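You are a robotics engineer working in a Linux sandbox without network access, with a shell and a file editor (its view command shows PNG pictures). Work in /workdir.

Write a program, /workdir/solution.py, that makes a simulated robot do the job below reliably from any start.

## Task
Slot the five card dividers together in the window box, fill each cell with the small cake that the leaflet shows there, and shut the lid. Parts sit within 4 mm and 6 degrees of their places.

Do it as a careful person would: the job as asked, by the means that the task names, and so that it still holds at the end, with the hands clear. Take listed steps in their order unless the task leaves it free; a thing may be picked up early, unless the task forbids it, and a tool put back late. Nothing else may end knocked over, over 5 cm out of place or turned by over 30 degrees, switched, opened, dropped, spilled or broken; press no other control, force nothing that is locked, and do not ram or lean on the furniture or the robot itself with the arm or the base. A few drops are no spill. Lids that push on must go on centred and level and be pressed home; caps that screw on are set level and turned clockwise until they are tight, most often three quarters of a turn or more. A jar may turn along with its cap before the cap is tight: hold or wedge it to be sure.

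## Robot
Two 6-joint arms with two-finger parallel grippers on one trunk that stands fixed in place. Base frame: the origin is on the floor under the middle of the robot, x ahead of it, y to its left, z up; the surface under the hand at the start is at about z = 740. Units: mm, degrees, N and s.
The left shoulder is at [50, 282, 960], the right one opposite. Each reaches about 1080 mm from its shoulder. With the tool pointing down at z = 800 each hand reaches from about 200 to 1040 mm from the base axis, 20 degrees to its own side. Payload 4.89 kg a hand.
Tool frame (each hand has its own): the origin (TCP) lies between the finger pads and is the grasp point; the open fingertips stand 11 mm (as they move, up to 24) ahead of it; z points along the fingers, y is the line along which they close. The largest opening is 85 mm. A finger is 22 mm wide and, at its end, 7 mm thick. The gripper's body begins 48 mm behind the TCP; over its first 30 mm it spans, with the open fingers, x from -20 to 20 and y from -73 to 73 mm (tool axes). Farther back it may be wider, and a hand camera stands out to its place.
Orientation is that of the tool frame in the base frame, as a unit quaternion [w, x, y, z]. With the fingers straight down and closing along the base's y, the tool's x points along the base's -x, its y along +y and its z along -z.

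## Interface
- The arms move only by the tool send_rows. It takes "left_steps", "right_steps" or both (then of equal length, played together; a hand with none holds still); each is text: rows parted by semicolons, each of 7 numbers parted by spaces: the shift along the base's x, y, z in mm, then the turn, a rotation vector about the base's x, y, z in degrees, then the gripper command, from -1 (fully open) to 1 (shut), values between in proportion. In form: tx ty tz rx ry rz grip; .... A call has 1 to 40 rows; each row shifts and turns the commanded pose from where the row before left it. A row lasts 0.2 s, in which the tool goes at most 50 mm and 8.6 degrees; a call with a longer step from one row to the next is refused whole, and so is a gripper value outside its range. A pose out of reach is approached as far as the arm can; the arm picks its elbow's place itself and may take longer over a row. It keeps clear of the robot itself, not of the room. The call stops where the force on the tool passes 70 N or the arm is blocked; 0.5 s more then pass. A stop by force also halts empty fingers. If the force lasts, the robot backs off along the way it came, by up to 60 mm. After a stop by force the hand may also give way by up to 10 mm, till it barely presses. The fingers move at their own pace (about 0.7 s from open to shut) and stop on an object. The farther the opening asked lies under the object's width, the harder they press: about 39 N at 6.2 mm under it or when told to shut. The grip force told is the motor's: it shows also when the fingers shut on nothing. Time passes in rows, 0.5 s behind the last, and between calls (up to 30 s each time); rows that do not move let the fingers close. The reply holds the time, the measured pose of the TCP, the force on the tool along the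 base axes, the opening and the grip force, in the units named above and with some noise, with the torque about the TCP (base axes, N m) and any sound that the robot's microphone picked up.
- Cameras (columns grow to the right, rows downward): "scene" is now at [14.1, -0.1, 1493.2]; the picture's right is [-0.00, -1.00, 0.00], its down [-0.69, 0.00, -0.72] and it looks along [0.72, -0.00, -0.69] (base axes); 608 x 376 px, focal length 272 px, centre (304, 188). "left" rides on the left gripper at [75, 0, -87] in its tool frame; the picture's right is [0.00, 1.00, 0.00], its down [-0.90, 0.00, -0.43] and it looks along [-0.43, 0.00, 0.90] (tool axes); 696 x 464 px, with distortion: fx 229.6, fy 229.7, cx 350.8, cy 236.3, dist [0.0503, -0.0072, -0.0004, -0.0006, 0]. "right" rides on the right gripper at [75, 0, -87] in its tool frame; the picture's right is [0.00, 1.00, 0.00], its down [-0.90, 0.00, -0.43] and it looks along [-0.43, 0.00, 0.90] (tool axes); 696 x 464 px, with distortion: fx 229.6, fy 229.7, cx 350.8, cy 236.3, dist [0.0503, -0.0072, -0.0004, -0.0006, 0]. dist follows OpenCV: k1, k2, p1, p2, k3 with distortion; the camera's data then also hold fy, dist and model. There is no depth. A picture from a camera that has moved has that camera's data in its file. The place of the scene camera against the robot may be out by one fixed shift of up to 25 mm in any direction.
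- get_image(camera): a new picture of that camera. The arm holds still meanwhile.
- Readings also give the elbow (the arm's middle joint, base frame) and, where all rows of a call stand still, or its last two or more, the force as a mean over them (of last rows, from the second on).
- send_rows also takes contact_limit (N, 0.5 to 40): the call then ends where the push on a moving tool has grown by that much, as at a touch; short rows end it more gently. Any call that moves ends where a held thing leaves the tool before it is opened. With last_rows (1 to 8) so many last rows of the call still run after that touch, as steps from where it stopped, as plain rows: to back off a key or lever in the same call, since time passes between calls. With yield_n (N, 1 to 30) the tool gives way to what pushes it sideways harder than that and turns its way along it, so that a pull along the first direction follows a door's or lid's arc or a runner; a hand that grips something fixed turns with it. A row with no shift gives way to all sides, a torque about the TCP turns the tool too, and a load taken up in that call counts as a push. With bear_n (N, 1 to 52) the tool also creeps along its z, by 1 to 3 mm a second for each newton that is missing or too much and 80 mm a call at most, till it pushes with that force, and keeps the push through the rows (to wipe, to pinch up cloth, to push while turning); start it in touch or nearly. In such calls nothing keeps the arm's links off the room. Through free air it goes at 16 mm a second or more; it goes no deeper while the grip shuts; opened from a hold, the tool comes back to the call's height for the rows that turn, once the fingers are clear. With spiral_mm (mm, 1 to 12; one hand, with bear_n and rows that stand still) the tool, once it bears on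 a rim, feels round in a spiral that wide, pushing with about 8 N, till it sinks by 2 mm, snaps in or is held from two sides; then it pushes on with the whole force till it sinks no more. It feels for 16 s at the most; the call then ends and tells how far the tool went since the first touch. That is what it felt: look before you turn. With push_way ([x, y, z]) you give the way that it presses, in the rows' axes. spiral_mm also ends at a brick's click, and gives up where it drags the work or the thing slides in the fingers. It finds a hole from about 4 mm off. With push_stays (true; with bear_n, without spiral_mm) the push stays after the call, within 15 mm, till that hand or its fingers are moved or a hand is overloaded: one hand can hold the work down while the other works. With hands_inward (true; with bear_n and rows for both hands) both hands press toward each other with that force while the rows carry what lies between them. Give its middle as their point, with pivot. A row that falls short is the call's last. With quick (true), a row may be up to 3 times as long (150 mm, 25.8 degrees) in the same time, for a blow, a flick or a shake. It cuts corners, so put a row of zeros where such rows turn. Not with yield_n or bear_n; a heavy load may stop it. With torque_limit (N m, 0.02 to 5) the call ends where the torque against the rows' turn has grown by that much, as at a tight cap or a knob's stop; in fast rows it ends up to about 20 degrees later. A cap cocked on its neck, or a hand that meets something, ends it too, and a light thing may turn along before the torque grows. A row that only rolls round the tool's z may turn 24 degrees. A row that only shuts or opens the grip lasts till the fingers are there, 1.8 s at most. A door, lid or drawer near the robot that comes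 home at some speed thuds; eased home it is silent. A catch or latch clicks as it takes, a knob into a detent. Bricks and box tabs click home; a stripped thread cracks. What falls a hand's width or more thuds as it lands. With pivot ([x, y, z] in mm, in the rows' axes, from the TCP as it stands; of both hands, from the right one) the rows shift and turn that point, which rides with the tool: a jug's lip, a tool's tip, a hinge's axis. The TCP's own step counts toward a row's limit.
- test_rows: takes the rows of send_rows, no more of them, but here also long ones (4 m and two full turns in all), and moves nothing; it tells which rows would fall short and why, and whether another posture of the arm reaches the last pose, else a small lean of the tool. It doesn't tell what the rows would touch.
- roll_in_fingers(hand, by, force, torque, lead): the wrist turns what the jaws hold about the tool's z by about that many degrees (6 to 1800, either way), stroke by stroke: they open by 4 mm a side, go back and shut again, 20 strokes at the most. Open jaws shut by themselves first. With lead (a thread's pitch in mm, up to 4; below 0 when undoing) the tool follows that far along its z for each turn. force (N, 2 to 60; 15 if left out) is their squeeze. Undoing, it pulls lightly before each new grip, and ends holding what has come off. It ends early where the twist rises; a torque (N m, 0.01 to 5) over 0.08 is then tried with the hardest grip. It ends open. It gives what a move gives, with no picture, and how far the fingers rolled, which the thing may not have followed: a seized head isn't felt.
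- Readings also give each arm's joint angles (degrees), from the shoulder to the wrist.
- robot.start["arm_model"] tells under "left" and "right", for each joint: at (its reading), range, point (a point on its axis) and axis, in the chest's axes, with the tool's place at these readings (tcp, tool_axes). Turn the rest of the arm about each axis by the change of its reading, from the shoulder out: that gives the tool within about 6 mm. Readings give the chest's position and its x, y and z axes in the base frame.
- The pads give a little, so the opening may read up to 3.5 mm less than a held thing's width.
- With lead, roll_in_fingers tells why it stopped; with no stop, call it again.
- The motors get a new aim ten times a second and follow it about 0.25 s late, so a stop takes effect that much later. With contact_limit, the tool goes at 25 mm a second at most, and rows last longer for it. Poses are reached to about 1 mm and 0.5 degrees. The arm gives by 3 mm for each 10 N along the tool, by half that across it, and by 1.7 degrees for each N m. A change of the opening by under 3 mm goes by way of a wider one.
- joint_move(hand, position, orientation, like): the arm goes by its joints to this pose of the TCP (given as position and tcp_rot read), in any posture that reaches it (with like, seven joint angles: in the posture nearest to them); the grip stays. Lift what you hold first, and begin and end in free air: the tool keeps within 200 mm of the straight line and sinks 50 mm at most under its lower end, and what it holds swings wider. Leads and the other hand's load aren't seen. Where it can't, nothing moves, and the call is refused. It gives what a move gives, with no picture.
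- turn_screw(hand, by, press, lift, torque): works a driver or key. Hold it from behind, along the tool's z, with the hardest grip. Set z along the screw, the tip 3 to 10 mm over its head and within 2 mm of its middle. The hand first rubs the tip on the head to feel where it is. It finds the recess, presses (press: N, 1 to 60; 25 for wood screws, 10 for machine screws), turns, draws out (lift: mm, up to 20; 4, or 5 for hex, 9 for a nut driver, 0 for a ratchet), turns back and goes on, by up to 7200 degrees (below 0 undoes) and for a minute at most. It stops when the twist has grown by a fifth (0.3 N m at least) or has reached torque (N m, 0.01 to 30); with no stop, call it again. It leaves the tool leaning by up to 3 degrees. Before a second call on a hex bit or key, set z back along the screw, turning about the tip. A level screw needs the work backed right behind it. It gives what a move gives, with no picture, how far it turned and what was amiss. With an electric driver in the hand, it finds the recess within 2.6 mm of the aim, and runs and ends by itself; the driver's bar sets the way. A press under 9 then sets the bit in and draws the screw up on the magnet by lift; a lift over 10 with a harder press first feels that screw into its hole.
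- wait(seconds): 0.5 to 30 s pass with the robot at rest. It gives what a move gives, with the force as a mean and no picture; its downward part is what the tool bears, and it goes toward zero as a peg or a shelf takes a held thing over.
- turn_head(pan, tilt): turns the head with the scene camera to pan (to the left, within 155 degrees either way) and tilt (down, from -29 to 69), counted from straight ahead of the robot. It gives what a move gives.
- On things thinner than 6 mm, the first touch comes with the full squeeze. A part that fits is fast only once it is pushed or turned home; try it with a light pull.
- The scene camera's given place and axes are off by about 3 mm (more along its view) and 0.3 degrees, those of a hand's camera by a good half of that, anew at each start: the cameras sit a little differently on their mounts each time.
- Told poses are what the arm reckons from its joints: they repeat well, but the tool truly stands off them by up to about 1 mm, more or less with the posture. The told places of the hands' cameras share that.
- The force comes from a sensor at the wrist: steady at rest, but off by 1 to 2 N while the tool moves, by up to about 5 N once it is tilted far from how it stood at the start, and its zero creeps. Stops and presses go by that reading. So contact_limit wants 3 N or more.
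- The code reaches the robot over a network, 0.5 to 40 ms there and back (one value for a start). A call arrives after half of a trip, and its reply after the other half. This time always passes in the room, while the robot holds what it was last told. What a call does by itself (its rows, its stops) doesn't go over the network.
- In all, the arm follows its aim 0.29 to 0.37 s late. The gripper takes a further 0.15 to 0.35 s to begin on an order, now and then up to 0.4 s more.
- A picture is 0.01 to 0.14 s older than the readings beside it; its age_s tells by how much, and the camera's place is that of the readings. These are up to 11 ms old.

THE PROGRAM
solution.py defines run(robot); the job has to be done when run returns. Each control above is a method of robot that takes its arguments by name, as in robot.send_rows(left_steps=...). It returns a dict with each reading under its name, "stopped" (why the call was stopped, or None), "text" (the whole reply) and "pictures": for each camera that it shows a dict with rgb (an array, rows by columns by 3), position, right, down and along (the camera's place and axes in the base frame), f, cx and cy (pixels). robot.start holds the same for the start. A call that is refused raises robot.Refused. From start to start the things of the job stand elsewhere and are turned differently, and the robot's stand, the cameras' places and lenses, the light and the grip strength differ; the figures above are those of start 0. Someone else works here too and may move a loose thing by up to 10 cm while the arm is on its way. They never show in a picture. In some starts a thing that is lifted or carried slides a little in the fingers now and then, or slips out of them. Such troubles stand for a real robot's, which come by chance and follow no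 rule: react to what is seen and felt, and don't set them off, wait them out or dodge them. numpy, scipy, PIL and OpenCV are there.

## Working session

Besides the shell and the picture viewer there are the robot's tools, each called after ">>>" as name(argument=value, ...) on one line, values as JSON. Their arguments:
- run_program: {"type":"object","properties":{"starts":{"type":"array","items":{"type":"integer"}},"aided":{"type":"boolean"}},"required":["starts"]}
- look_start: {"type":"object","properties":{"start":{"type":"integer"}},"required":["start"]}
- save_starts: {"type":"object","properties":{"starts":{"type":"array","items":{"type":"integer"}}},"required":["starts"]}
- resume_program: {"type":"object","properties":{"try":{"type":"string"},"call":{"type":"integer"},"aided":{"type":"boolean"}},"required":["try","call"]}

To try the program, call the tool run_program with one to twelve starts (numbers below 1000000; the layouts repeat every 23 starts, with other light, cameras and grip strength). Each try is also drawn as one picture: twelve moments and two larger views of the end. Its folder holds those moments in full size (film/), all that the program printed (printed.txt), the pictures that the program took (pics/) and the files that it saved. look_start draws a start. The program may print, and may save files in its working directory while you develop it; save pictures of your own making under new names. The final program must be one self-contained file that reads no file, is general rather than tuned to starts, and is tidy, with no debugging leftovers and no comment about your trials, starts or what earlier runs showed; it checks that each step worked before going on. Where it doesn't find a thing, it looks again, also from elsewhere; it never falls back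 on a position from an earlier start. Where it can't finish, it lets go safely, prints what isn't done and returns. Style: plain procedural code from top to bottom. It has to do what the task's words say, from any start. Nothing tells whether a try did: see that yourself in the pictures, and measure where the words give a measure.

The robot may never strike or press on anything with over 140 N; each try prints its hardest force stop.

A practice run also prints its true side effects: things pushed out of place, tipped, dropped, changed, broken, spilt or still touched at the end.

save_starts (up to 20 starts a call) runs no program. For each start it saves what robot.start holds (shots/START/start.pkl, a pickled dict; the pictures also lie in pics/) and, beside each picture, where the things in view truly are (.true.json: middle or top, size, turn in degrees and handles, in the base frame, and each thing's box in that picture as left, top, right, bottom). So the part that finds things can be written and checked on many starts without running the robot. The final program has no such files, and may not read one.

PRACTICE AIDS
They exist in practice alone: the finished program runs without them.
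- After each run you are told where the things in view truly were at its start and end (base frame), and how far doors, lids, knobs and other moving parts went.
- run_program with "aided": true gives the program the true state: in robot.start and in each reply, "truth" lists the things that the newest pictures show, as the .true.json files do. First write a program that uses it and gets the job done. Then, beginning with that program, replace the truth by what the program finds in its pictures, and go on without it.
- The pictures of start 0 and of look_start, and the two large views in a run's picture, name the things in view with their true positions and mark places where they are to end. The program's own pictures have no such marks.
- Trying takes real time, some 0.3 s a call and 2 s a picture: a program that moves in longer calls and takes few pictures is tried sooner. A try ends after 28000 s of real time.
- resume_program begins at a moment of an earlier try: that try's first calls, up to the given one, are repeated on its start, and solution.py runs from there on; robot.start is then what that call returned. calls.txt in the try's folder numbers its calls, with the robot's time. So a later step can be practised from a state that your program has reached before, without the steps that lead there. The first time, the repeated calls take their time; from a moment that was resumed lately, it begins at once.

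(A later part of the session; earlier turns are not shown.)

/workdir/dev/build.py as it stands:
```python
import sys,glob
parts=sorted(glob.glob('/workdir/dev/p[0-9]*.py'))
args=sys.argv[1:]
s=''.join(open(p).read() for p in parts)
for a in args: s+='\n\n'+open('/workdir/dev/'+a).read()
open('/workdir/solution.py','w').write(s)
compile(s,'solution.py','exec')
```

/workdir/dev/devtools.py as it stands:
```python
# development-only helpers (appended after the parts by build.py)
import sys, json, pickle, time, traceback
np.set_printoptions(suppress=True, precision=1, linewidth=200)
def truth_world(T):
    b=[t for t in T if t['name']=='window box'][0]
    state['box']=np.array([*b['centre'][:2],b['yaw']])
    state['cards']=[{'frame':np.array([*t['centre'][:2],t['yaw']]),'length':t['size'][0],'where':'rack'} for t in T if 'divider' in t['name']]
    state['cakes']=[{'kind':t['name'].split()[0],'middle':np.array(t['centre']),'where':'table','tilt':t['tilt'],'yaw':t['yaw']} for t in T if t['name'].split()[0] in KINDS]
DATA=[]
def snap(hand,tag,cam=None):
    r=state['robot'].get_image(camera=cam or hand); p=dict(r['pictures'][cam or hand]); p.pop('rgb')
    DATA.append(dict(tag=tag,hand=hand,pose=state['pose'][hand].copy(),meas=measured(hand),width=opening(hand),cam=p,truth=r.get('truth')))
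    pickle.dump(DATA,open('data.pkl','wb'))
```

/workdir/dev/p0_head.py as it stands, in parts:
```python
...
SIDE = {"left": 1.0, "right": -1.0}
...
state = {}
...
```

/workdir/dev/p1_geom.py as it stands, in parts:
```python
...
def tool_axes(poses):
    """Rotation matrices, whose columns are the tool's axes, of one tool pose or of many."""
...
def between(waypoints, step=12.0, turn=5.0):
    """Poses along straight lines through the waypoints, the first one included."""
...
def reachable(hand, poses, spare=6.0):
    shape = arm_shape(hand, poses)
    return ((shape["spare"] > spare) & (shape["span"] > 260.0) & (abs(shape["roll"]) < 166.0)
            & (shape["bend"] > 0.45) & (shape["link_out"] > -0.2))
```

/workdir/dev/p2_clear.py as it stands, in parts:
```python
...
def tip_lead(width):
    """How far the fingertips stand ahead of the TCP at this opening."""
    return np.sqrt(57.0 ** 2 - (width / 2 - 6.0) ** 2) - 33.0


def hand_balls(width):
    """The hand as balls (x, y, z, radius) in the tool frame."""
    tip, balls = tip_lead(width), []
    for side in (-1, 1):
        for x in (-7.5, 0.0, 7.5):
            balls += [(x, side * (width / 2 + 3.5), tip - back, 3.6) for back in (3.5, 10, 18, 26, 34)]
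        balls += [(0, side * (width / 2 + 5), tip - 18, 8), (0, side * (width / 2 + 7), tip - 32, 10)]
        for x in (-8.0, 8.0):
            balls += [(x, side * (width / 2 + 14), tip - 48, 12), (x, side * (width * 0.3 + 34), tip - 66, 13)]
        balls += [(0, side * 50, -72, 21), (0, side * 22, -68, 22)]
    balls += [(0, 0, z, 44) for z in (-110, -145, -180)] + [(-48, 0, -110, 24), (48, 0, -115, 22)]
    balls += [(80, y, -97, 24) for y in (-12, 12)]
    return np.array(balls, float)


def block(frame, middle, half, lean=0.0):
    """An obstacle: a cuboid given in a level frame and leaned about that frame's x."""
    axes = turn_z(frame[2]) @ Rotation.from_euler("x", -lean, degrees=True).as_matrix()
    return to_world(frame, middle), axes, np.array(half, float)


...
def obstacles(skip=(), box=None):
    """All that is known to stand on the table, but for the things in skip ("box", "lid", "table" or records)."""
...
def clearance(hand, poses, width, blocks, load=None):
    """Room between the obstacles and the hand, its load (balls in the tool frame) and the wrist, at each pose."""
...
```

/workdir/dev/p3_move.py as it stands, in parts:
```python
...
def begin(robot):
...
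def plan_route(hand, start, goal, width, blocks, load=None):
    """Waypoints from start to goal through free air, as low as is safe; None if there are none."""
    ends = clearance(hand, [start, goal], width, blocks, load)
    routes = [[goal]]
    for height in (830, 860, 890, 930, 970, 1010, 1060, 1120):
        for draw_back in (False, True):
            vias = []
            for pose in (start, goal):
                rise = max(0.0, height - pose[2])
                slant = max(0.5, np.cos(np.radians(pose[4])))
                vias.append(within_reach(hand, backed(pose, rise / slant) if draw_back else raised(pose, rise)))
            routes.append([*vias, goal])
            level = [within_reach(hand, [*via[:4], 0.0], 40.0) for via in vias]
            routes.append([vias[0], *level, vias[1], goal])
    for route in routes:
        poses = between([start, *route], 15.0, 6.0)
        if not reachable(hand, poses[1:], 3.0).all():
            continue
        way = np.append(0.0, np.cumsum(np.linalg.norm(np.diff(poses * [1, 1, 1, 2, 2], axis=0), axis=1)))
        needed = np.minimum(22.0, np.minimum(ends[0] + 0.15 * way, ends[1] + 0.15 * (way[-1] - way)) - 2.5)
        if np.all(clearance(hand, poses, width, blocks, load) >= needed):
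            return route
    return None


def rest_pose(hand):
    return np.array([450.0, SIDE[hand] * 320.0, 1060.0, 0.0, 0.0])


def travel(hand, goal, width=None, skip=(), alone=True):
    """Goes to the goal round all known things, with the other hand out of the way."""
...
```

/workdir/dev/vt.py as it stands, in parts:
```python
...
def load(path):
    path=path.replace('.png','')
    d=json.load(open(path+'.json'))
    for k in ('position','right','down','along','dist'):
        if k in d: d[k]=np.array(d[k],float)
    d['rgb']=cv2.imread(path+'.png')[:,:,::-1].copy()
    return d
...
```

View /workdir/pics/a.png

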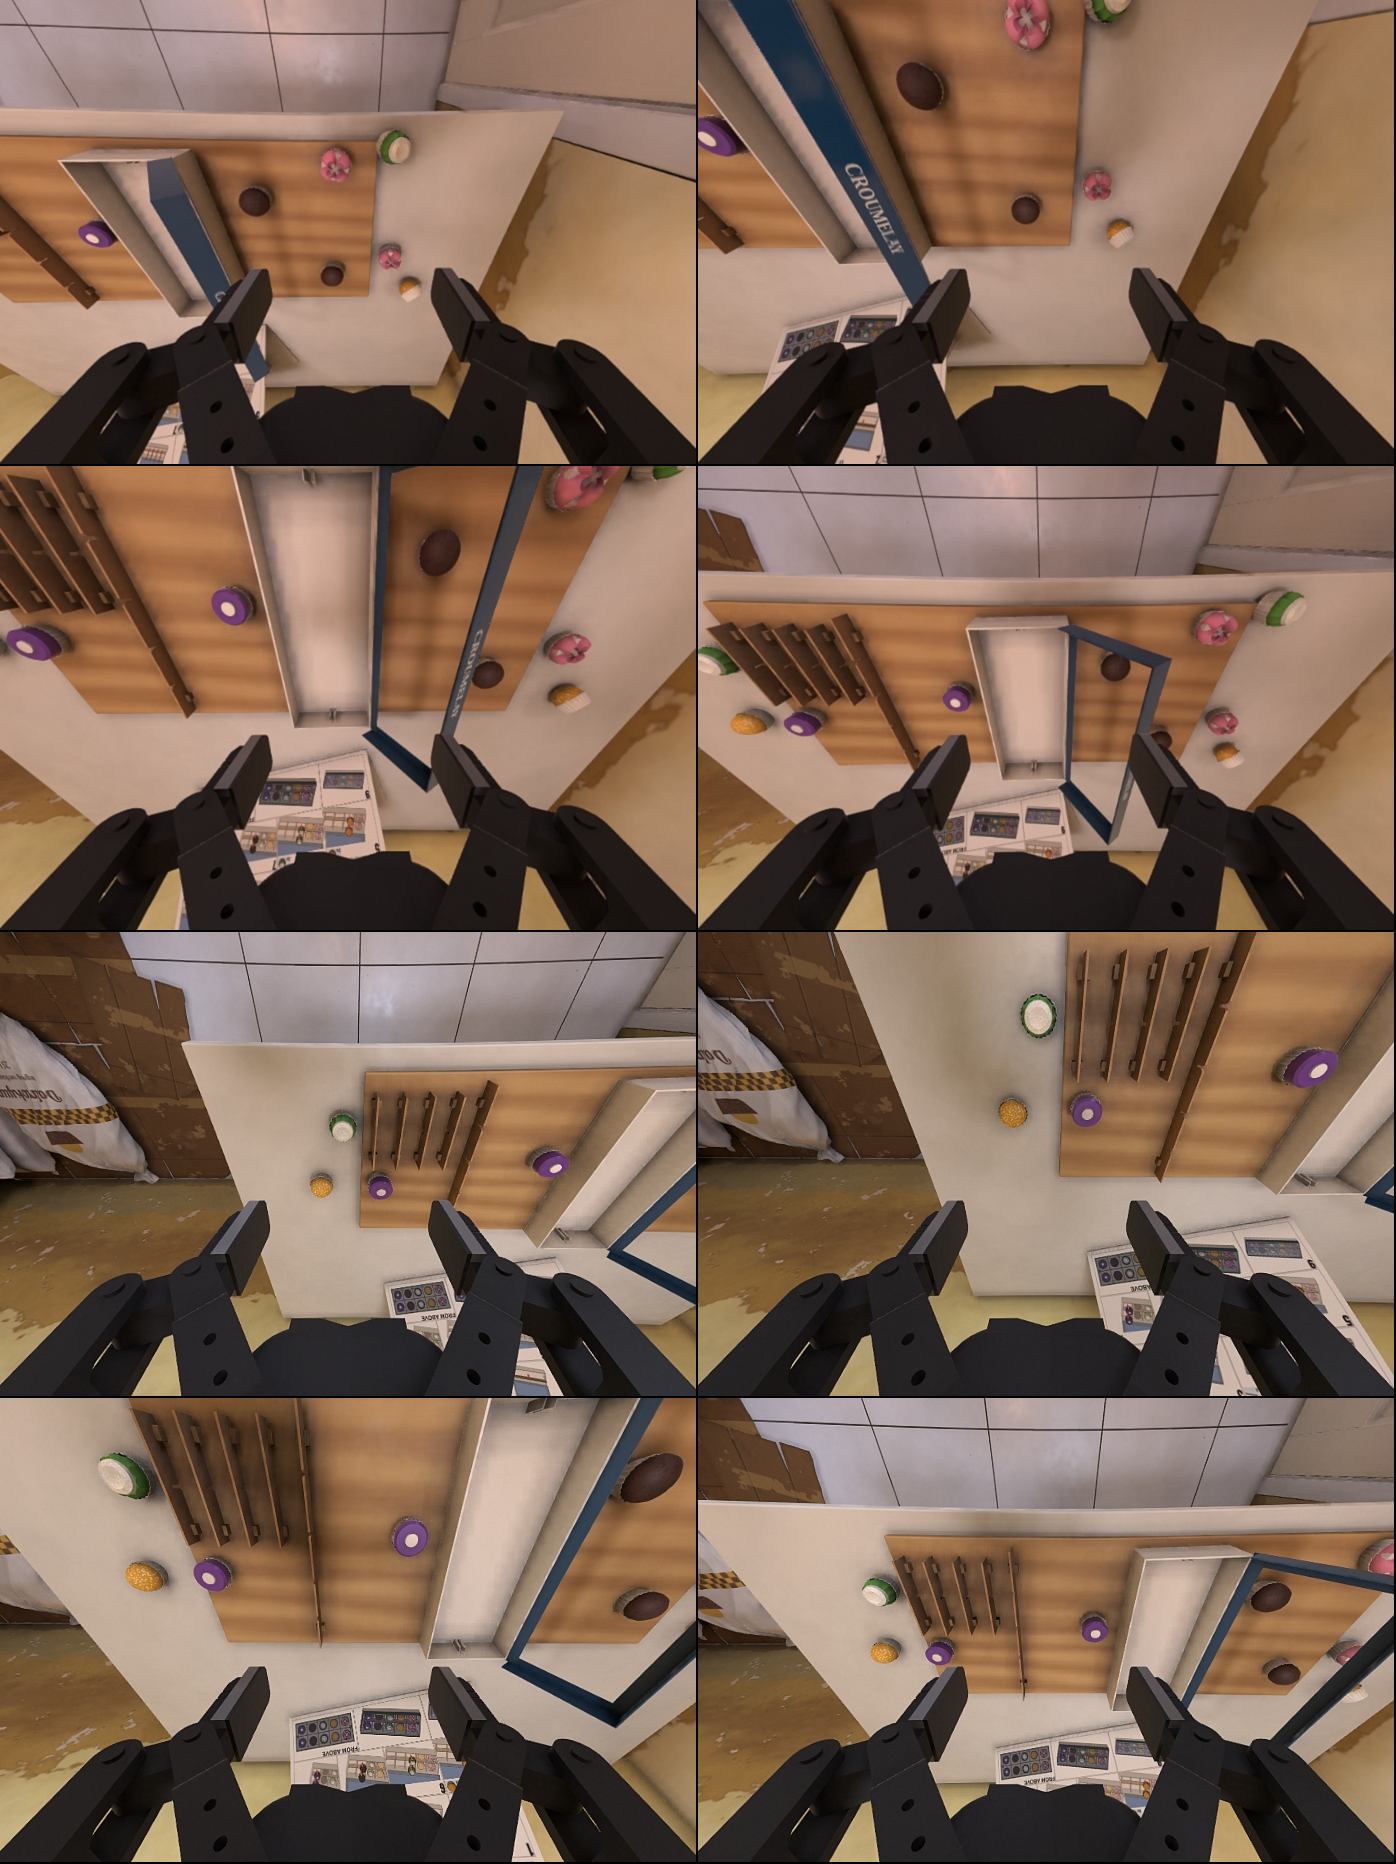

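```bash
cd /workdir && python3 - <<'E'
import re
s=open('dev/p2_clear.py').read()
a=s.index('def hand_balls'); b=s.index('def block(')
s=s[:a]+'''def hand_balls(width):
    """The hand as balls (x, y, z, radius) in the tool frame."""
    tip, half, balls = tip_lead(width), width / 2, []
    for side in (-1, 1):
        for x in (-7.7, 0.0, 7.7):
            balls += [(x, side * (half + 3.2), tip - back, 3.5) for back in (3.2, 10, 18, 26, 34)]
        for x in (-2.5, 2.5):
            balls += [(x, side * (half + 6), tip - back, 6) for back in (11, 20, 29, 37)]
        for x in (-6.0, 6.0):
            balls += [(x, side * (half + 18), tip - 54, 14), (x, side * (0.5 * half + 36), tip / 2 - 64, 15)]
        balls += [(0, side * 52, -80, 21), (0, side * 22, -69, 21)]
    balls += [(0, 0, z, 42) for z in (-110, -145, -180)] + [(-42, 0, -105, 24), (48, 0, -115, 22)]
    balls += [(88, y, z, 24) for y in (-10, 10) for z in (-82, -116)]
    return np.array(balls, float)


'''+s[b:]
open('dev/p2_clear.py','w').write(s)
s=open('dev/p3_move.py').read()
a=s.index('    for route in routes:\n        poses = between([start'); b=s.index('def rest_pose')
s=s[:a]+'''    best, most = None, -1e3
    for route in routes:
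        poses = between([start, *route], 15.0, 6.0)
        if not reachable(hand, poses[1:], 3.0).all():
            continue
        way = np.append(0.0, np.cumsum(np.linalg.norm(np.diff(poses * [1, 1, 1, 2, 2], axis=0), axis=1)))
        room = clearance(hand, poses, width, blocks, load)
        spare = np.min(room - np.minimum(24.0, np.minimum(ends[0] + 0.2 * way, ends[1] + 0.2 * (way[-1] - way))))
        if spare > -2.5:
            return route
        if spare > most and room.min() > min(5.0, ends.min() - 1.0):
            best, most = route, spare
    return best


'''+s[b:]
open('dev/p3_move.py','w').write(s)
E
cat > dev/x_collect.py <<'E'
def look_pose(hand, target, yaw, pitch, dist):
    pose=np.array([0,0,0,yaw,pitch],float); A=tool_axes(pose)
    pose[:3]=np.array(target)-A@(np.array([75,0,-87.])+dist*np.array([-0.43,0,0.903]))
    return pose
def run(robot):
    sys.stdout=open('log.txt','w',buffering=1)
    begin(robot); truth_world(robot.start['truth'])
    for hand in ('left','right'):
        s=SIDE[hand]
        for x,y in ((740,380),(890,380),(880,120),(740,120)):
            travel(hand,[x,s*y,1010,0,10]); snap(hand,'survey')
        travel(hand,[930,s*70,1060,0,40]); snap(hand,'leaflet')
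    rng=np.random.default_rng(int(abs(state['box'].sum())))
    cakes=[c for c in state['cakes'] if c['tilt']>5]
    up=[c for c in state['cakes'] if c['tilt']<=5]
    cakes+=[up[i] for i in rng.permutation(len(up))[:3]]
    cakes.sort(key=lambda c:c['middle'][1])
    for c in cakes:
        hand='left' if c['middle'][1]>0 else 'right'
        for yaw in (-70,70,0):
            for pitch in (0,15,25,35):
                p=look_pose(hand,c['middle'],yaw,pitch,175)
                if reachable(hand,p)[0] and clearance(hand,p,85,obstacles())[0]>10:
                    try: travel(hand,p); snap(hand,'cake %s %s %s'%(c['kind'],c['middle'],c['tilt']))
                    except Trouble as e: print(e)
                    break
    b=state['box']; hand='right' if b[1]<50 else 'left'
    for yaw in (-60,0,60):
        for pitch in (0,15,30):
            p=look_pose(hand,[b[0],b[1],790],yaw,pitch,250)
            if reachable(hand,p)[0] and clearance(hand,p,85,obstacles())[0]>10:
                try: travel(hand,p); snap(hand,'box')
                except Trouble as e: print(e)
                break
    for i in (0,2):
        f=state['cards'][i]['frame']
        for p in ([f[0],f[1],850,0,0],[f[0],f[1]-20,870,90,0]):
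            p=np.array(p,float)
            if reachable('right',p)[0] and clearance('right',p,85,obstacles())[0]>10:
                try: travel('right',p); snap('right','rack')
                except Trouble as e: print(e)
E
python3 dev/build.py devtools.py x_collect.py
python3 - <<'E'
import json,glob
for s in range(23):
    T={}
    for f in glob.glob(f'/workdir/shots/{s}/pics/*.true.json'):
        d=json.load(open(f)); d=d if isinstance(d,list) else d.get('things',d)
        for t in d: T[(t['name'],tuple(t['centre']))]=t
    b=[t for t in T.values() if t['name']=='window box'][0]; l=[t for t in T.values() if t['name']=='long divider']
    print(s,[int(v) for v in b['centre'][:2]],int(b['yaw']),'long',[int(v) for v in l[0]['centre'][:2]] if l else None,len(T),[(t['name'][:4],t['tilt'],*[int(v) for v in t['centre']]) for t in T.values() if t['tilt']>3])
E
```

```text
0 [835, 80] 94 long [774, -108] 16 [('coco', 180, 1004, 360, 759)]
1 [795, 72] 1 long [788, -60] 16 [('yam ', 180, 913, -304, 759)]
2 [834, -54] 164 long [779, -206] 16 []
3 [840, -5] -93 long [788, -210] 16 []
4 [866, -70] -90 long [788, -260] 16 []
5 [893, 76] 1 long [888, -160] 16 [('sesa', 137, 1014, 470, 761), ('coco', 23, 734, 410, 764)]
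6 [917, -137] 175 long [788, -260] 16 [('sesa', 180, 1020, 199, 759), ('choc', 180, 867, 362, 759)]
7 [912, 142] 4 long [838, -110] 16 [('stea', 180, 827, 513, 759)]
8 [889, 68] 89 long [788, -160] 16 [('choc', 180, 1019, 334, 759)]
9 [866, -20] -90 long [788, -210] 16 []
10 [862, -63] -90 long [786, -254] 16 [('sesa', 180, 916, 363, 759), ('yam ', 180, 1024, -338, 759)]
11 [900, 110] -94 long [790, -161] 16 []
12 [866, 130] -90 long [788, -60] 16 [('choc', 76, 631, 525, 761)]
13 [912, 29] 69 long [788, -160] 16 []
14 [934, 29] 128 long [788, -160] 16 [('choc', 76, 918, 427, 761)]
15 [822, 27] 157 long [788, -160] 16 [('stea', 22, 732, 411, 764), ('sesa', 180, 1016, 351, 759), ('choc', 137, 1024, 281, 761)]
16 [866, -20] -90 long [788, -210] 16 [('sesa', 180, 743, 404, 759)]
17 [879, -112] 27 long [788, -260] 16 [('stea', 76, 919, 327, 761), ('stea', 180, 1024, 174, 759)]
18 [894, 96] 148 long [777, -109] 16 [('choc', 23, 671, 463, 764)]
19 [839, 100] -4 long [788, -110] 16 []
20 [826, -68] -130 long [788, -260] 16 [('stea', 180, 779, 365, 759), ('coco', 180, 905, 356, 759), ('choc', 23, 637, 310, 764)]
21 [899, -49] 84 long [788, -260] 16 []
22 [928, -168] 180 long [788, -260] 16 []
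```

>>> run_program(starts=[23,24,25,29,30,31,33,35,37,41,43,45])

```text
start 23: the program crashed; ended at 0 s after 0 calls; force stops 0; side effects: none; picture: runs/012_start23/film.png
truly, at the start (base frame, mm): window box middle [835.0, 80.0, 775.0], turned 94.0 degrees; long divider middle [774.0, -108.0, 766.0], turned 0.0 degrees; short divider middle [699.0, -146.0, 766.0], turned 0.0 degrees; short divider middle [698.0, -184.0, 766.0], turned 0.0 degrees; short divider middle [698.0, -222.0, 766.0], turned 0.0 degrees; short divider middle [698.0, -260.0, 766.0], turned 0.0 degrees; steamed cake middle [888.0, 464.0, 759.0], turned 85.0 degrees; steamed cake middle [777.0, 373.0, 771.0], turned 27.0 degrees; sesame ball middle [899.0, -212.0, 771.0], turned 158.0 degrees; sesame ball middle [686.0, 217.0, 771.0], turned 58.0 degrees; coconut cake middle [1004.0, 360.0, 759.0], turned -13.0 degrees; coconut cake middle [716.0, -309.0, 759.0], turned -138.0 degrees; chocolate cake middle [703.0, 115.0, 771.0], turned -119.0 degrees; chocolate cake middle [701.0, 389.0, 771.0], turned -12.0 degrees; yam cake middle [686.0, -43.0, 771.0], turned 151.0 degrees; yam cake middle [844.0, -349.0, 759.0], turned -87.0 degrees
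truly, at the end (base frame, mm): window box middle [835.0, 80.0, 775.0], turned 94.0 degrees; long divider middle [774.0, -108.0, 766.0], turned 0.0 degrees; short divider middle [699.0, -146.0, 766.0], turned 0.0 degrees; short divider middle [698.0, -184.0, 766.0], turned 0.0 degrees; short divider middle [698.0, -222.0, 766.0], turned 0.0 degrees; short divider middle [698.0, -260.0, 766.0], turned 0.0 degrees; steamed cake middle [888.0, 464.0, 759.0], turned 85.0 degrees; steamed cake middle [777.0, 373.0, 771.0], turned 27.0 degrees; sesame ball middle [899.0, -212.0, 771.0], turned 158.0 degrees; sesame ball middle [686.0, 217.0, 771.0], turned 58.0 degrees; coconut cake middle [1004.0, 360.0, 759.0], turned -13.0 degrees; coconut cake middle [716.0, -309.0, 759.0], turned -138.0 degrees; chocolate cake middle [703.0, 115.0, 771.0], turned -119.0 degrees; chocolate cake middle [701.0, 389.0, 771.0], turned -12.0 degrees; yam cake middle [686.0, -43.0, 771.0], turned 151.0 degrees; yam cake middle [844.0, -349.0, 759.0], turned -87.0 degrees
Traceback (most recent call last):
  File "solution.py", line 393, in run
    begin(robot); truth_world(robot.start['truth'])
                              ~~~~~~~~~~~^^^^^^^^^
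KeyError: 'truth'

start 24: the program crashed; ended at 0 s after 0 calls; force stops 0; side effects: none; picture: runs/012_start24/film.png
truly, at the start (base frame, mm): window box middle [795.0, 72.0, 775.0], turned 1.0 degrees; long divider middle [788.0, -60.0, 766.0], turned 0.0 degrees; short divider middle [713.0, -98.0, 766.0], turned 0.0 degrees; short divider middle [713.0, -136.0, 766.0], turned 0.0 degrees; short divider middle [713.0, -174.0, 766.0], turned 0.0 degrees; short divider middle [713.0, -212.0, 766.0], turned 0.0 degrees; steamed cake middle [653.0, 317.0, 771.0], turned -24.0 degrees; steamed cake middle [740.0, 215.0, 771.0], turned 43.0 degrees; sesame ball middle [939.0, -168.0, 771.0], turned 11.0 degrees; sesame ball middle [972.0, 413.0, 759.0], turned -47.0 degrees; coconut cake middle [724.0, 350.0, 771.0], turned -66.0 degrees; coconut cake middle [836.0, -306.0, 759.0], turned 156.0 degrees; chocolate cake middle [920.0, 339.0, 771.0], turned 86.0 degrees; chocolate cake middle [655.0, 249.0, 771.0], turned -103.0 degrees; yam cake middle [764.0, -260.0, 759.0], turned -40.0 degrees; yam cake middle [913.0, -304.0, 759.0], turned -76.0 degrees
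truly, at the end (base frame, mm): window box middle [795.0, 72.0, 775.0], turned 1.0 degrees; long divider middle [788.0, -60.0, 766.0], turned 0.0 degrees; short divider middle [713.0, -98.0, 766.0], turned 0.0 degrees; short divider middle [713.0, -136.0, 766.0], turned 0.0 degrees; short divider middle [713.0, -174.0, 766.0], turned 0.0 degrees; short divider middle [713.0, -212.0, 766.0], turned 0.0 degrees; steamed cake middle [653.0, 317.0, 771.0], turned -24.0 degrees; steamed cake middle [740.0, 215.0, 771.0], turned 43.0 degrees; sesame ball middle [939.0, -168.0, 771.0], turned 11.0 degrees; sesame ball middle [972.0, 413.0, 759.0], turned -47.0 degrees; coconut cake middle [724.0, 350.0, 771.0], turned -66.0 degrees; coconut cake middle [836.0, -306.0, 759.0], turned 156.0 degrees; chocolate cake middle [920.0, 339.0, 771.0], turned 86.0 degrees; chocolate cake middle [655.0, 249.0, 771.0], turned -103.0 degrees; yam cake middle [764.0, -260.0, 759.0], turned -40.0 degrees; yam cake middle [913.0, -304.0, 759.0], turned -76.0 degrees
Traceback (most recent call last):
  File "solution.py", line 393, in run
    begin(robot); truth_world(robot.start['truth'])
                              ~~~~~~~~~~~^^^^^^^^^
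KeyError: 'truth'

start 25: the program crashed; ended at 0 s after 0 calls; force stops 0; side effects: none; picture: runs/012_start25/film.png
truly, at the start (base frame, mm): window box middle [834.0, -54.0, 775.0], turned 164.0 degrees; long divider middle [779.0, -206.0, 766.0], turned 0.0 degrees; short divider middle [704.0, -243.0, 766.0], turned 0.0 degrees; short divider middle [704.0, -281.0, 766.0], turned 0.0 degrees; short divider middle [703.0, -319.0, 766.0], turned 0.0 degrees; short divider middle [703.0, -357.0, 766.0], turned 0.0 degrees; steamed cake middle [943.0, 336.0, 771.0], turned 118.0 degrees; steamed cake middle [818.0, 279.0, 771.0], turned -158.0 degrees; sesame ball middle [889.0, -289.0, 771.0], turned -82.0 degrees; sesame ball middle [902.0, 243.0, 771.0], turned -131.0 degrees; coconut cake middle [712.0, 227.0, 771.0], turned 37.0 degrees; coconut cake middle [772.0, -422.0, 759.0], turned 24.0 degrees; chocolate cake middle [757.0, 132.0, 771.0], turned -8.0 degrees; chocolate cake middle [667.0, 93.0, 771.0], turned -68.0 degrees; yam cake middle [992.0, -293.0, 759.0], turned -46.0 degrees; yam cake middle [927.0, -424.0, 759.0], turned 164.0 degrees
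truly, at the end (base frame, mm): window box middle [834.0, -54.0, 775.0], turned 164.0 degrees; long divider middle [779.0, -206.0, 766.0], turned 0.0 degrees; short divider middle [704.0, -243.0, 766.0], turned 0.0 degrees; short divider middle [704.0, -281.0, 766.0], turned 0.0 degrees; short divider middle [703.0, -319.0, 766.0], turned 0.0 degrees; short divider middle [703.0, -357.0, 766.0], turned 0.0 degrees; steamed cake middle [943.0, 336.0, 771.0], turned 118.0 degrees; steamed cake middle [818.0, 279.0, 771.0], turned -158.0 degrees; sesame ball middle [889.0, -289.0, 771.0], turned -82.0 degrees; sesame ball middle [902.0, 243.0, 771.0], turned -131.0 degrees; coconut cake middle [712.0, 227.0, 771.0], turned 37.0 degrees; coconut cake middle [772.0, -422.0, 759.0], turned 24.0 degrees; chocolate cake middle [757.0, 132.0, 771.0], turned -8.0 degrees; chocolate cake middle [667.0, 93.0, 771.0], turned -68.0 degrees; yam cake middle [992.0, -293.0, 759.0], turned -46.0 degrees; yam cake middle [927.0, -424.0, 759.0], turned 164.0 degrees
Traceback (most recent call last):
  File "solution.py", line 393, in run
    begin(robot); truth_world(robot.start['truth'])
                              ~~~~~~~~~~~^^^^^^^^^
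KeyError: 'truth'

start 29: the program crashed; ended at 0 s after 0 calls; force stops 0; side effects: none; picture: runs/012_start29/film.png
truly, at the start (base frame, mm): window box middle [917.0, -137.0, 775.0], turned 175.0 degrees; long divider middle [788.0, -260.0, 766.0], turned 0.0 degrees; short divider middle [713.0, -298.0, 766.0], turned 0.0 degrees; short divider middle [713.0, -336.0, 766.0], turned 0.0 degrees; short divider middle [713.0, -374.0, 766.0], turned 0.0 degrees; short divider middle [713.0, -412.0, 766.0], turned 0.0 degrees; steamed cake middle [715.0, -57.0, 771.0], turned 170.0 degrees; steamed cake middle [638.0, 250.0, 771.0], turned 156.0 degrees; sesame ball middle [918.0, -351.0, 771.0], turned -78.0 degrees; sesame ball middle [1020.0, 199.0, 759.0], turned -97.0 degrees; coconut cake middle [851.0, 217.0, 771.0], turned 60.0 degrees; coconut cake middle [674.0, -146.0, 771.0], turned 74.0 degrees; chocolate cake middle [867.0, 362.0, 759.0], turned -98.0 degrees; chocolate cake middle [756.0, 259.0, 771.0], turned 82.0 degrees; yam cake middle [649.0, -465.0, 759.0], turned 134.0 degrees; yam cake middle [785.0, -22.0, 771.0], turned 105.0 degrees
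truly, at the end (base frame, mm): window box middle [917.0, -137.0, 775.0], turned 175.0 degrees; long divider middle [788.0, -260.0, 766.0], turned 0.0 degrees; short divider middle [713.0, -298.0, 766.0], turned 0.0 degrees; short divider middle [713.0, -336.0, 766.0], turned 0.0 degrees; short divider middle [713.0, -374.0, 766.0], turned 0.0 degrees; short divider middle [713.0, -412.0, 766.0], turned 0.0 degrees; steamed cake middle [715.0, -57.0, 771.0], turned 170.0 degrees; steamed cake middle [638.0, 250.0, 771.0], turned 156.0 degrees; sesame ball middle [918.0, -351.0, 771.0], turned -78.0 degrees; sesame ball middle [1020.0, 199.0, 759.0], turned -97.0 degrees; coconut cake middle [851.0, 217.0, 771.0], turned 60.0 degrees; coconut cake middle [674.0, -146.0, 771.0], turned 74.0 degrees; chocolate cake middle [867.0, 362.0, 759.0], turned -98.0 degrees; chocolate cake middle [756.0, 259.0, 771.0], turned 82.0 degrees; yam cake middle [649.0, -465.0, 759.0], turned 134.0 degrees; yam cake middle [785.0, -22.0, 771.0], turned 105.0 degrees
Traceback (most recent call last):
  File "solution.py", line 393, in run
    begin(robot); truth_world(robot.start['truth'])
                              ~~~~~~~~~~~^^^^^^^^^
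KeyError: 'truth'

start 30: the program crashed; ended at 0 s after 0 calls; force stops 0; side effects: none; picture: runs/012_start30/film.png
truly, at the start (base frame, mm): window box middle [912.0, 142.0, 775.0], turned 4.0 degrees; long divider middle [838.0, -110.0, 766.0], turned 0.0 degrees; short divider middle [763.0, -148.0, 766.0], turned 0.0 degrees; short divider middle [763.0, -186.0, 766.0], turned 0.0 degrees; short divider middle [763.0, -224.0, 766.0], turned 0.0 degrees; short divider middle [763.0, -262.0, 766.0], turned 0.0 degrees; steamed cake middle [896.0, 461.0, 759.0], turned 167.0 degrees; steamed cake middle [827.0, 513.0, 759.0], turned -10.0 degrees; sesame ball middle [801.0, -2.0, 771.0], turned 2.0 degrees; sesame ball middle [741.0, 259.0, 771.0], turned 133.0 degrees; coconut cake middle [869.0, 353.0, 771.0], turned 159.0 degrees; coconut cake middle [916.0, 24.0, 771.0], turned -94.0 degrees; chocolate cake middle [711.0, 158.0, 771.0], turned 150.0 degrees; chocolate cake middle [720.0, 376.0, 771.0], turned 59.0 degrees; yam cake middle [978.0, -300.0, 759.0], turned 18.0 degrees; yam cake middle [733.0, -57.0, 771.0], turned -167.0 degrees
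truly, at the end (base frame, mm): window box middle [912.0, 142.0, 775.0], turned 4.0 degrees; long divider middle [838.0, -110.0, 766.0], turned 0.0 degrees; short divider middle [763.0, -148.0, 766.0], turned 0.0 degrees; short divider middle [763.0, -186.0, 766.0], turned 0.0 degrees; short divider middle [763.0, -224.0, 766.0], turned 0.0 degrees; short divider middle [763.0, -262.0, 766.0], turned 0.0 degrees; steamed cake middle [896.0, 461.0, 759.0], turned 167.0 degrees; steamed cake middle [827.0, 513.0, 759.0], turned -10.0 degrees; sesame ball middle [801.0, -2.0, 771.0], turned 2.0 degrees; sesame ball middle [741.0, 259.0, 771.0], turned 133.0 degrees; coconut cake middle [869.0, 353.0, 771.0], turned 159.0 degrees; coconut cake middle [916.0, 24.0, 771.0], turned -94.0 degrees; chocolate cake middle [711.0, 158.0, 771.0], turned 150.0 degrees; chocolate cake middle [720.0, 376.0, 771.0], turned 59.0 degrees; yam cake middle [978.0, -300.0, 759.0], turned 18.0 degrees; yam cake middle [733.0, -57.0, 771.0], turned -167.0 degrees
Traceback (most recent call last):
  File "solution.py", line 393, in run
    begin(robot); truth_world(robot.start['truth'])
                              ~~~~~~~~~~~^^^^^^^^^
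KeyError: 'truth'

start 31: the program crashed; ended at 0 s after 0 calls; force stops 0; side effects: none; picture: runs/012_start31/film.png
truly, at the start (base frame, mm): window box middle [889.0, 68.0, 775.0], turned 89.0 degrees; long divider middle [788.0, -160.0, 766.0], turned 0.0 degrees; short divider middle [713.0, -198.0, 766.0], turned 0.0 degrees; short divider middle [713.0, -236.0, 766.0], turned 0.0 degrees; short divider middle [713.0, -274.0, 766.0], turned 0.0 degrees; short divider middle [713.0, -312.0, 766.0], turned 0.0 degrees; steamed cake middle [656.0, 381.0, 771.0], turned -1.0 degrees; steamed cake middle [640.0, 232.0, 771.0], turned -166.0 degrees; sesame ball middle [903.0, -220.0, 771.0], turned -143.0 degrees; sesame ball middle [760.0, 370.0, 771.0], turned -116.0 degrees; coconut cake middle [692.0, 31.0, 771.0], turned 123.0 degrees; coconut cake middle [808.0, -362.0, 759.0], turned 22.0 degrees; chocolate cake middle [1019.0, 334.0, 759.0], turned -171.0 degrees; chocolate cake middle [850.0, 348.0, 771.0], turned 79.0 degrees; yam cake middle [730.0, -362.0, 759.0], turned 155.0 degrees; yam cake middle [974.0, -331.0, 759.0], turned -77.0 degrees
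truly, at the end (base frame, mm): window box middle [889.0, 68.0, 775.0], turned 89.0 degrees; long divider middle [788.0, -160.0, 766.0], turned 0.0 degrees; short divider middle [713.0, -198.0, 766.0], turned 0.0 degrees; short divider middle [713.0, -236.0, 766.0], turned 0.0 degrees; short divider middle [713.0, -274.0, 766.0], turned 0.0 degrees; short divider middle [713.0, -312.0, 766.0], turned 0.0 degrees; steamed cake middle [656.0, 381.0, 771.0], turned -1.0 degrees; steamed cake middle [640.0, 232.0, 771.0], turned -166.0 degrees; sesame ball middle [903.0, -220.0, 771.0], turned -143.0 degrees; sesame ball middle [760.0, 370.0, 771.0], turned -116.0 degrees; coconut cake middle [692.0, 31.0, 771.0], turned 123.0 degrees; coconut cake middle [808.0, -362.0, 759.0], turned 22.0 degrees; chocolate cake middle [1019.0, 334.0, 759.0], turned -171.0 degrees; chocolate cake middle [850.0, 348.0, 771.0], turned 79.0 degrees; yam cake middle [730.0, -362.0, 759.0], turned 155.0 degrees; yam cake middle [974.0, -331.0, 759.0], turned -77.0 degrees
Traceback (most recent call last):
  File "solution.py", line 393, in run
    begin(robot); truth_world(robot.start['truth'])
                              ~~~~~~~~~~~^^^^^^^^^
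KeyError: 'truth'

start 33: the program crashed; ended at 0 s after 0 calls; force stops 0; side effects: none; picture: runs/012_start33/film.png
truly, at the start (base frame, mm): window box middle [862.0, -63.0, 775.0], turned -90.0 degrees; long divider middle [786.0, -254.0, 766.0], turned 0.0 degrees; short divider middle [711.0, -292.0, 766.0], turned 0.0 degrees; short divider middle [711.0, -330.0, 766.0], turned 0.0 degrees; short divider middle [712.0, -368.0, 766.0], turned 0.0 degrees; short divider middle [712.0, -406.0, 766.0], turned 0.0 degrees; steamed cake middle [642.0, 279.0, 771.0], turned -24.0 degrees; steamed cake middle [660.0, -92.0, 771.0], turned 63.0 degrees; sesame ball middle [842.0, -508.0, 759.0], turned -94.0 degrees; sesame ball middle [916.0, 363.0, 759.0], turned 82.0 degrees; coconut cake middle [759.0, 210.0, 771.0], turned -127.0 degrees; coconut cake middle [901.0, -443.0, 759.0], turned 0.0 degrees; chocolate cake middle [737.0, -24.0, 771.0], turned 52.0 degrees; chocolate cake middle [771.0, 316.0, 759.0], turned -55.0 degrees; yam cake middle [728.0, -163.0, 771.0], turned 119.0 degrees; yam cake middle [1024.0, -338.0, 759.0], turned -52.0 degrees
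truly, at the end (base frame, mm): window box middle [862.0, -63.0, 775.0], turned -90.0 degrees; long divider middle [786.0, -254.0, 766.0], turned 0.0 degrees; short divider middle [711.0, -292.0, 766.0], turned 0.0 degrees; short divider middle [711.0, -330.0, 766.0], turned 0.0 degrees; short divider middle [712.0, -368.0, 766.0], turned 0.0 degrees; short divider middle [712.0, -406.0, 766.0], turned 0.0 degrees; steamed cake middle [642.0, 279.0, 771.0], turned -24.0 degrees; steamed cake middle [660.0, -92.0, 771.0], turned 63.0 degrees; sesame ball middle [842.0, -508.0, 759.0], turned -94.0 degrees; sesame ball middle [916.0, 363.0, 759.0], turned 82.0 degrees; coconut cake middle [759.0, 210.0, 771.0], turned -127.0 degrees; coconut cake middle [901.0, -443.0, 759.0], turned 0.0 degrees; chocolate cake middle [737.0, -24.0, 771.0], turned 52.0 degrees; chocolate cake middle [771.0, 316.0, 759.0], turned -55.0 degrees; yam cake middle [728.0, -163.0, 771.0], turned 119.0 degrees; yam cake middle [1024.0, -338.0, 759.0], turned -52.0 degrees
Traceback (most recent call last):
  File "solution.py", line 393, in run
    begin(robot); truth_world(robot.start['truth'])
                              ~~~~~~~~~~~^^^^^^^^^
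KeyError: 'truth'

start 35: the program crashed; ended at 0 s after 0 calls; force stops 0; side effects: none; picture: runs/012_start35/film.png
truly, at the start (base frame, mm): window box middle [866.0, 130.0, 775.0], turned -90.0 degrees; long divider middle [788.0, -60.0, 766.0], turned 0.0 degrees; short divider middle [713.0, -98.0, 766.0], turned 0.0 degrees; short divider middle [713.0, -136.0, 766.0], turned 0.0 degrees; short divider middle [713.0, -174.0, 766.0], turned 0.0 degrees; short divider middle [713.0, -212.0, 766.0], turned 0.0 degrees; steamed cake middle [794.0, 338.0, 771.0], turned -49.0 degrees; steamed cake middle [766.0, 211.0, 771.0], turned -6.0 degrees; sesame ball middle [676.0, 52.0, 771.0], turned 179.0 degrees; sesame ball middle [940.0, 349.0, 771.0], turned 150.0 degrees; coconut cake middle [685.0, 177.0, 771.0], turned 129.0 degrees; coconut cake middle [900.0, -177.0, 771.0], turned 94.0 degrees; chocolate cake middle [631.0, 525.0, 761.0], turned -2.0 degrees; chocolate cake middle [675.0, 392.0, 771.0], turned 107.0 degrees; yam cake middle [760.0, 65.0, 771.0], turned -122.0 degrees; yam cake middle [908.0, -257.0, 759.0], turned -173.0 degrees
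truly, at the end (base frame, mm): window box middle [866.0, 130.0, 775.0], turned -90.0 degrees; long divider middle [788.0, -60.0, 766.0], turned 0.0 degrees; short divider middle [713.0, -98.0, 766.0], turned 0.0 degrees; short divider middle [713.0, -136.0, 766.0], turned 0.0 degrees; short divider middle [713.0, -174.0, 766.0], turned 0.0 degrees; short divider middle [713.0, -212.0, 766.0], turned 0.0 degrees; steamed cake middle [794.0, 338.0, 771.0], turned -49.0 degrees; steamed cake middle [766.0, 211.0, 771.0], turned -6.0 degrees; sesame ball middle [676.0, 52.0, 771.0], turned 179.0 degrees; sesame ball middle [940.0, 349.0, 771.0], turned 150.0 degrees; coconut cake middle [685.0, 177.0, 771.0], turned 129.0 degrees; coconut cake middle [900.0, -177.0, 771.0], turned 94.0 degrees; chocolate cake middle [631.0, 525.0, 761.0], turned -2.0 degrees; chocolate cake middle [675.0, 392.0, 771.0], turned 107.0 degrees; yam cake middle [760.0, 65.0, 771.0], turned -122.0 degrees; yam cake middle [908.0, -257.0, 759.0], turned -173.0 degrees
Traceback (most recent call last):
  File "solution.py", line 393, in run
    begin(robot); truth_world(robot.start['truth'])
                              ~~~~~~~~~~~^^^^^^^^^
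KeyError: 'truth'

start 37: the program crashed; ended at 0 s after 0 calls; force stops 0; side effects: none; picture: runs/012_start37/film.png
truly, at the start (base frame, mm): window box middle [934.0, 29.0, 775.0], turned 128.0 degrees; long divider middle [788.0, -160.0, 766.0], turned 0.0 degrees; short divider middle [713.0, -198.0, 766.0], turned 0.0 degrees; short divider middle [713.0, -236.0, 766.0], turned 0.0 degrees; short divider middle [713.0, -274.0, 766.0], turned 0.0 degrees; short divider middle [713.0, -312.0, 766.0], turned 0.0 degrees; steamed cake middle [640.0, 409.0, 759.0], turned 123.0 degrees; steamed cake middle [637.0, 21.0, 771.0], turned -40.0 degrees; sesame ball middle [744.0, -45.0, 771.0], turned 46.0 degrees; sesame ball middle [748.0, 366.0, 771.0], turned 4.0 degrees; coconut cake middle [658.0, -67.0, 771.0], turned 53.0 degrees; coconut cake middle [865.0, -397.0, 759.0], turned -151.0 degrees; chocolate cake middle [918.0, 427.0, 761.0], turned -5.0 degrees; chocolate cake middle [758.0, 245.0, 771.0], turned 64.0 degrees; yam cake middle [739.0, -378.0, 759.0], turned 145.0 degrees; yam cake middle [636.0, -371.0, 759.0], turned -148.0 degrees
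truly, at the end (base frame, mm): window box middle [934.0, 29.0, 775.0], turned 128.0 degrees; long divider middle [788.0, -160.0, 766.0], turned 0.0 degrees; short divider middle [713.0, -198.0, 766.0], turned 0.0 degrees; short divider middle [713.0, -236.0, 766.0], turned 0.0 degrees; short divider middle [713.0, -274.0, 766.0], turned 0.0 degrees; short divider middle [713.0, -312.0, 766.0], turned 0.0 degrees; steamed cake middle [640.0, 409.0, 759.0], turned 123.0 degrees; steamed cake middle [637.0, 21.0, 771.0], turned -40.0 degrees; sesame ball middle [744.0, -45.0, 771.0], turned 46.0 degrees; sesame ball middle [748.0, 366.0, 771.0], turned 4.0 degrees; coconut cake middle [658.0, -67.0, 771.0], turned 53.0 degrees; coconut cake middle [865.0, -397.0, 759.0], turned -151.0 degrees; chocolate cake middle [918.0, 427.0, 761.0], turned -5.0 degrees; chocolate cake middle [758.0, 245.0, 771.0], turned 64.0 degrees; yam cake middle [739.0, -378.0, 759.0], turned 145.0 degrees; yam cake middle [636.0, -371.0, 759.0], turned -148.0 degrees
Traceback (most recent call last):
  File "solution.py", line 393, in run
    begin(robot); truth_world(robot.start['truth'])
                              ~~~~~~~~~~~^^^^^^^^^
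KeyError: 'truth'

start 41: the program crashed; ended at 0 s after 0 calls; force stops 0; side effects: none; picture: runs/012_start41/film.png
truly, at the start (base frame, mm): window box middle [894.0, 96.0, 775.0], turned 148.0 degrees; long divider middle [777.0, -109.0, 766.0], turned 0.0 degrees; short divider middle [702.0, -146.0, 766.0], turned 0.0 degrees; short divider middle [702.0, -184.0, 766.0], turned 0.0 degrees; short divider middle [701.0, -222.0, 766.0], turned 0.0 degrees; short divider middle [701.0, -260.0, 766.0], turned 0.0 degrees; steamed cake middle [830.0, 467.0, 759.0], turned -76.0 degrees; steamed cake middle [642.0, 105.0, 771.0], turned -95.0 degrees; sesame ball middle [839.0, -317.0, 759.0], turned 31.0 degrees; sesame ball middle [694.0, 250.0, 771.0], turned -86.0 degrees; coconut cake middle [625.0, 37.0, 771.0], turned 56.0 degrees; coconut cake middle [642.0, -62.0, 771.0], turned -103.0 degrees; chocolate cake middle [671.0, 463.0, 764.0], turned 139.0 degrees; chocolate cake middle [828.0, 402.0, 771.0], turned 1.0 degrees; yam cake middle [919.0, -271.0, 771.0], turned 43.0 degrees; yam cake middle [700.0, -307.0, 759.0], turned 164.0 degrees
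truly, at the end (base frame, mm): window box middle [894.0, 96.0, 775.0], turned 148.0 degrees; long divider middle [777.0, -109.0, 766.0], turned 0.0 degrees; short divider middle [702.0, -146.0, 766.0], turned 0.0 degrees; short divider middle [702.0, -184.0, 766.0], turned 0.0 degrees; short divider middle [701.0, -222.0, 766.0], turned 0.0 degrees; short divider middle [701.0, -260.0, 766.0], turned 0.0 degrees; steamed cake middle [830.0, 467.0, 759.0], turned -76.0 degrees; steamed cake middle [642.0, 105.0, 771.0], turned -95.0 degrees; sesame ball middle [839.0, -317.0, 759.0], turned 31.0 degrees; sesame ball middle [694.0, 250.0, 771.0], turned -86.0 degrees; coconut cake middle [625.0, 37.0, 771.0], turned 56.0 degrees; coconut cake middle [642.0, -62.0, 771.0], turned -103.0 degrees; chocolate cake middle [671.0, 463.0, 764.0], turned 139.0 degrees; chocolate cake middle [828.0, 402.0, 771.0], turned 1.0 degrees; yam cake middle [919.0, -271.0, 771.0], turned 43.0 degrees; yam cake middle [700.0, -307.0, 759.0], turned 164.0 degrees
Traceback (most recent call last):
  File "solution.py", line 393, in run
    begin(robot); truth_world(robot.start['truth'])
                              ~~~~~~~~~~~^^^^^^^^^
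KeyError: 'truth'

start 43: the program crashed; ended at 0 s after 0 calls; force stops 0; side effects: none; picture: runs/012_start43/film.png
truly, at the start (base frame, mm): window box middle [826.0, -68.0, 775.0], turned -130.0 degrees; long divider middle [788.0, -260.0, 766.0], turned 0.0 degrees; short divider middle [713.0, -298.0, 766.0], turned 0.0 degrees; short divider middle [713.0, -336.0, 766.0], turned 0.0 degrees; short divider middle [713.0, -374.0, 766.0], turned 0.0 degrees; short divider middle [713.0, -412.0, 766.0], turned 0.0 degrees; steamed cake middle [779.0, 365.0, 759.0], turned 84.0 degrees; steamed cake middle [679.0, 181.0, 771.0], turned -52.0 degrees; sesame ball middle [872.0, -475.0, 759.0], turned -19.0 degrees; sesame ball middle [712.0, 278.0, 771.0], turned 173.0 degrees; coconut cake middle [905.0, 356.0, 759.0], turned 171.0 degrees; coconut cake middle [673.0, -501.0, 759.0], turned -65.0 degrees; chocolate cake middle [911.0, 220.0, 771.0], turned 14.0 degrees; chocolate cake middle [637.0, 310.0, 764.0], turned 85.0 degrees; yam cake middle [787.0, -504.0, 759.0], turned 24.0 degrees; yam cake middle [985.0, -325.0, 759.0], turned -154.0 degrees
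truly, at the end (base frame, mm): window box middle [826.0, -68.0, 775.0], turned -130.0 degrees; long divider middle [788.0, -260.0, 766.0], turned 0.0 degrees; short divider middle [713.0, -298.0, 766.0], turned 0.0 degrees; short divider middle [713.0, -336.0, 766.0], turned 0.0 degrees; short divider middle [713.0, -374.0, 766.0], turned 0.0 degrees; short divider middle [713.0, -412.0, 766.0], turned 0.0 degrees; steamed cake middle [779.0, 365.0, 759.0], turned 84.0 degrees; steamed cake middle [679.0, 181.0, 771.0], turned -52.0 degrees; sesame ball middle [872.0, -475.0, 759.0], turned -19.0 degrees; sesame ball middle [712.0, 278.0, 771.0], turned 173.0 degrees; coconut cake middle [905.0, 356.0, 759.0], turned 171.0 degrees; coconut cake middle [673.0, -501.0, 759.0], turned -65.0 degrees; chocolate cake middle [911.0, 220.0, 771.0], turned 14.0 degrees; chocolate cake middle [637.0, 310.0, 764.0], turned 85.0 degrees; yam cake middle [787.0, -504.0, 759.0], turned 24.0 degrees; yam cake middle [985.0, -325.0, 759.0], turned -154.0 degrees
Traceback (most recent call last):
  File "solution.py", line 393, in run
    begin(robot); truth_world(robot.start['truth'])
                              ~~~~~~~~~~~^^^^^^^^^
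KeyError: 'truth'

start 45: the program crashed; ended at 0 s after 0 calls; force stops 0; side effects: none; picture: runs/012_start45/film.png
truly, at the start (base frame, mm): window box middle [928.0, -168.0, 775.0], turned 180.0 degrees; long divider middle [788.0, -260.0, 766.0], turned 0.0 degrees; short divider middle [713.0, -298.0, 766.0], turned 0.0 degrees; short divider middle [713.0, -336.0, 766.0], turned 0.0 degrees; short divider middle [713.0, -374.0, 766.0], turned 0.0 degrees; short divider middle [713.0, -412.0, 766.0], turned 0.0 degrees; steamed cake middle [868.0, 234.0, 771.0], turned 32.0 degrees; steamed cake middle [885.0, -60.0, 771.0], turned -98.0 degrees; sesame ball middle [816.0, -408.0, 771.0], turned -81.0 degrees; sesame ball middle [701.0, 310.0, 759.0], turned 91.0 degrees; coconut cake middle [741.0, -27.0, 771.0], turned -154.0 degrees; coconut cake middle [792.0, -492.0, 759.0], turned -46.0 degrees; chocolate cake middle [974.0, 163.0, 759.0], turned -97.0 degrees; chocolate cake middle [824.0, -37.0, 771.0], turned 172.0 degrees; yam cake middle [703.0, -461.0, 759.0], turned -179.0 degrees; yam cake middle [654.0, -106.0, 771.0], turned -179.0 degrees
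truly, at the end (base frame, mm): window box middle [928.0, -168.0, 775.0], turned 180.0 degrees; long divider middle [788.0, -260.0, 766.0], turned 0.0 degrees; short divider middle [713.0, -298.0, 766.0], turned 0.0 degrees; short divider middle [713.0, -336.0, 766.0], turned 0.0 degrees; short divider middle [713.0, -374.0, 766.0], turned 0.0 degrees; short divider middle [713.0, -412.0, 766.0], turned 0.0 degrees; steamed cake middle [868.0, 234.0, 771.0], turned 32.0 degrees; steamed cake middle [885.0, -60.0, 771.0], turned -98.0 degrees; sesame ball middle [816.0, -408.0, 771.0], turned -81.0 degrees; sesame ball middle [701.0, 310.0, 759.0], turned 91.0 degrees; coconut cake middle [741.0, -27.0, 771.0], turned -154.0 degrees; coconut cake middle [792.0, -492.0, 759.0], turned -46.0 degrees; chocolate cake middle [974.0, 163.0, 759.0], turned -97.0 degrees; chocolate cake middle [824.0, -37.0, 771.0], turned 172.0 degrees; yam cake middle [703.0, -461.0, 759.0], turned -179.0 degrees; yam cake middle [654.0, -106.0, 771.0], turned -179.0 degrees
Traceback (most recent call last):
  File "solution.py", line 393, in run
    begin(robot); truth_world(robot.start['truth'])
                              ~~~~~~~~~~~^^^^^^^^^
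KeyError: 'truth'
```

```bash
cd /workdir && rm -rf runs/012_*
```

```text
(no output)
```

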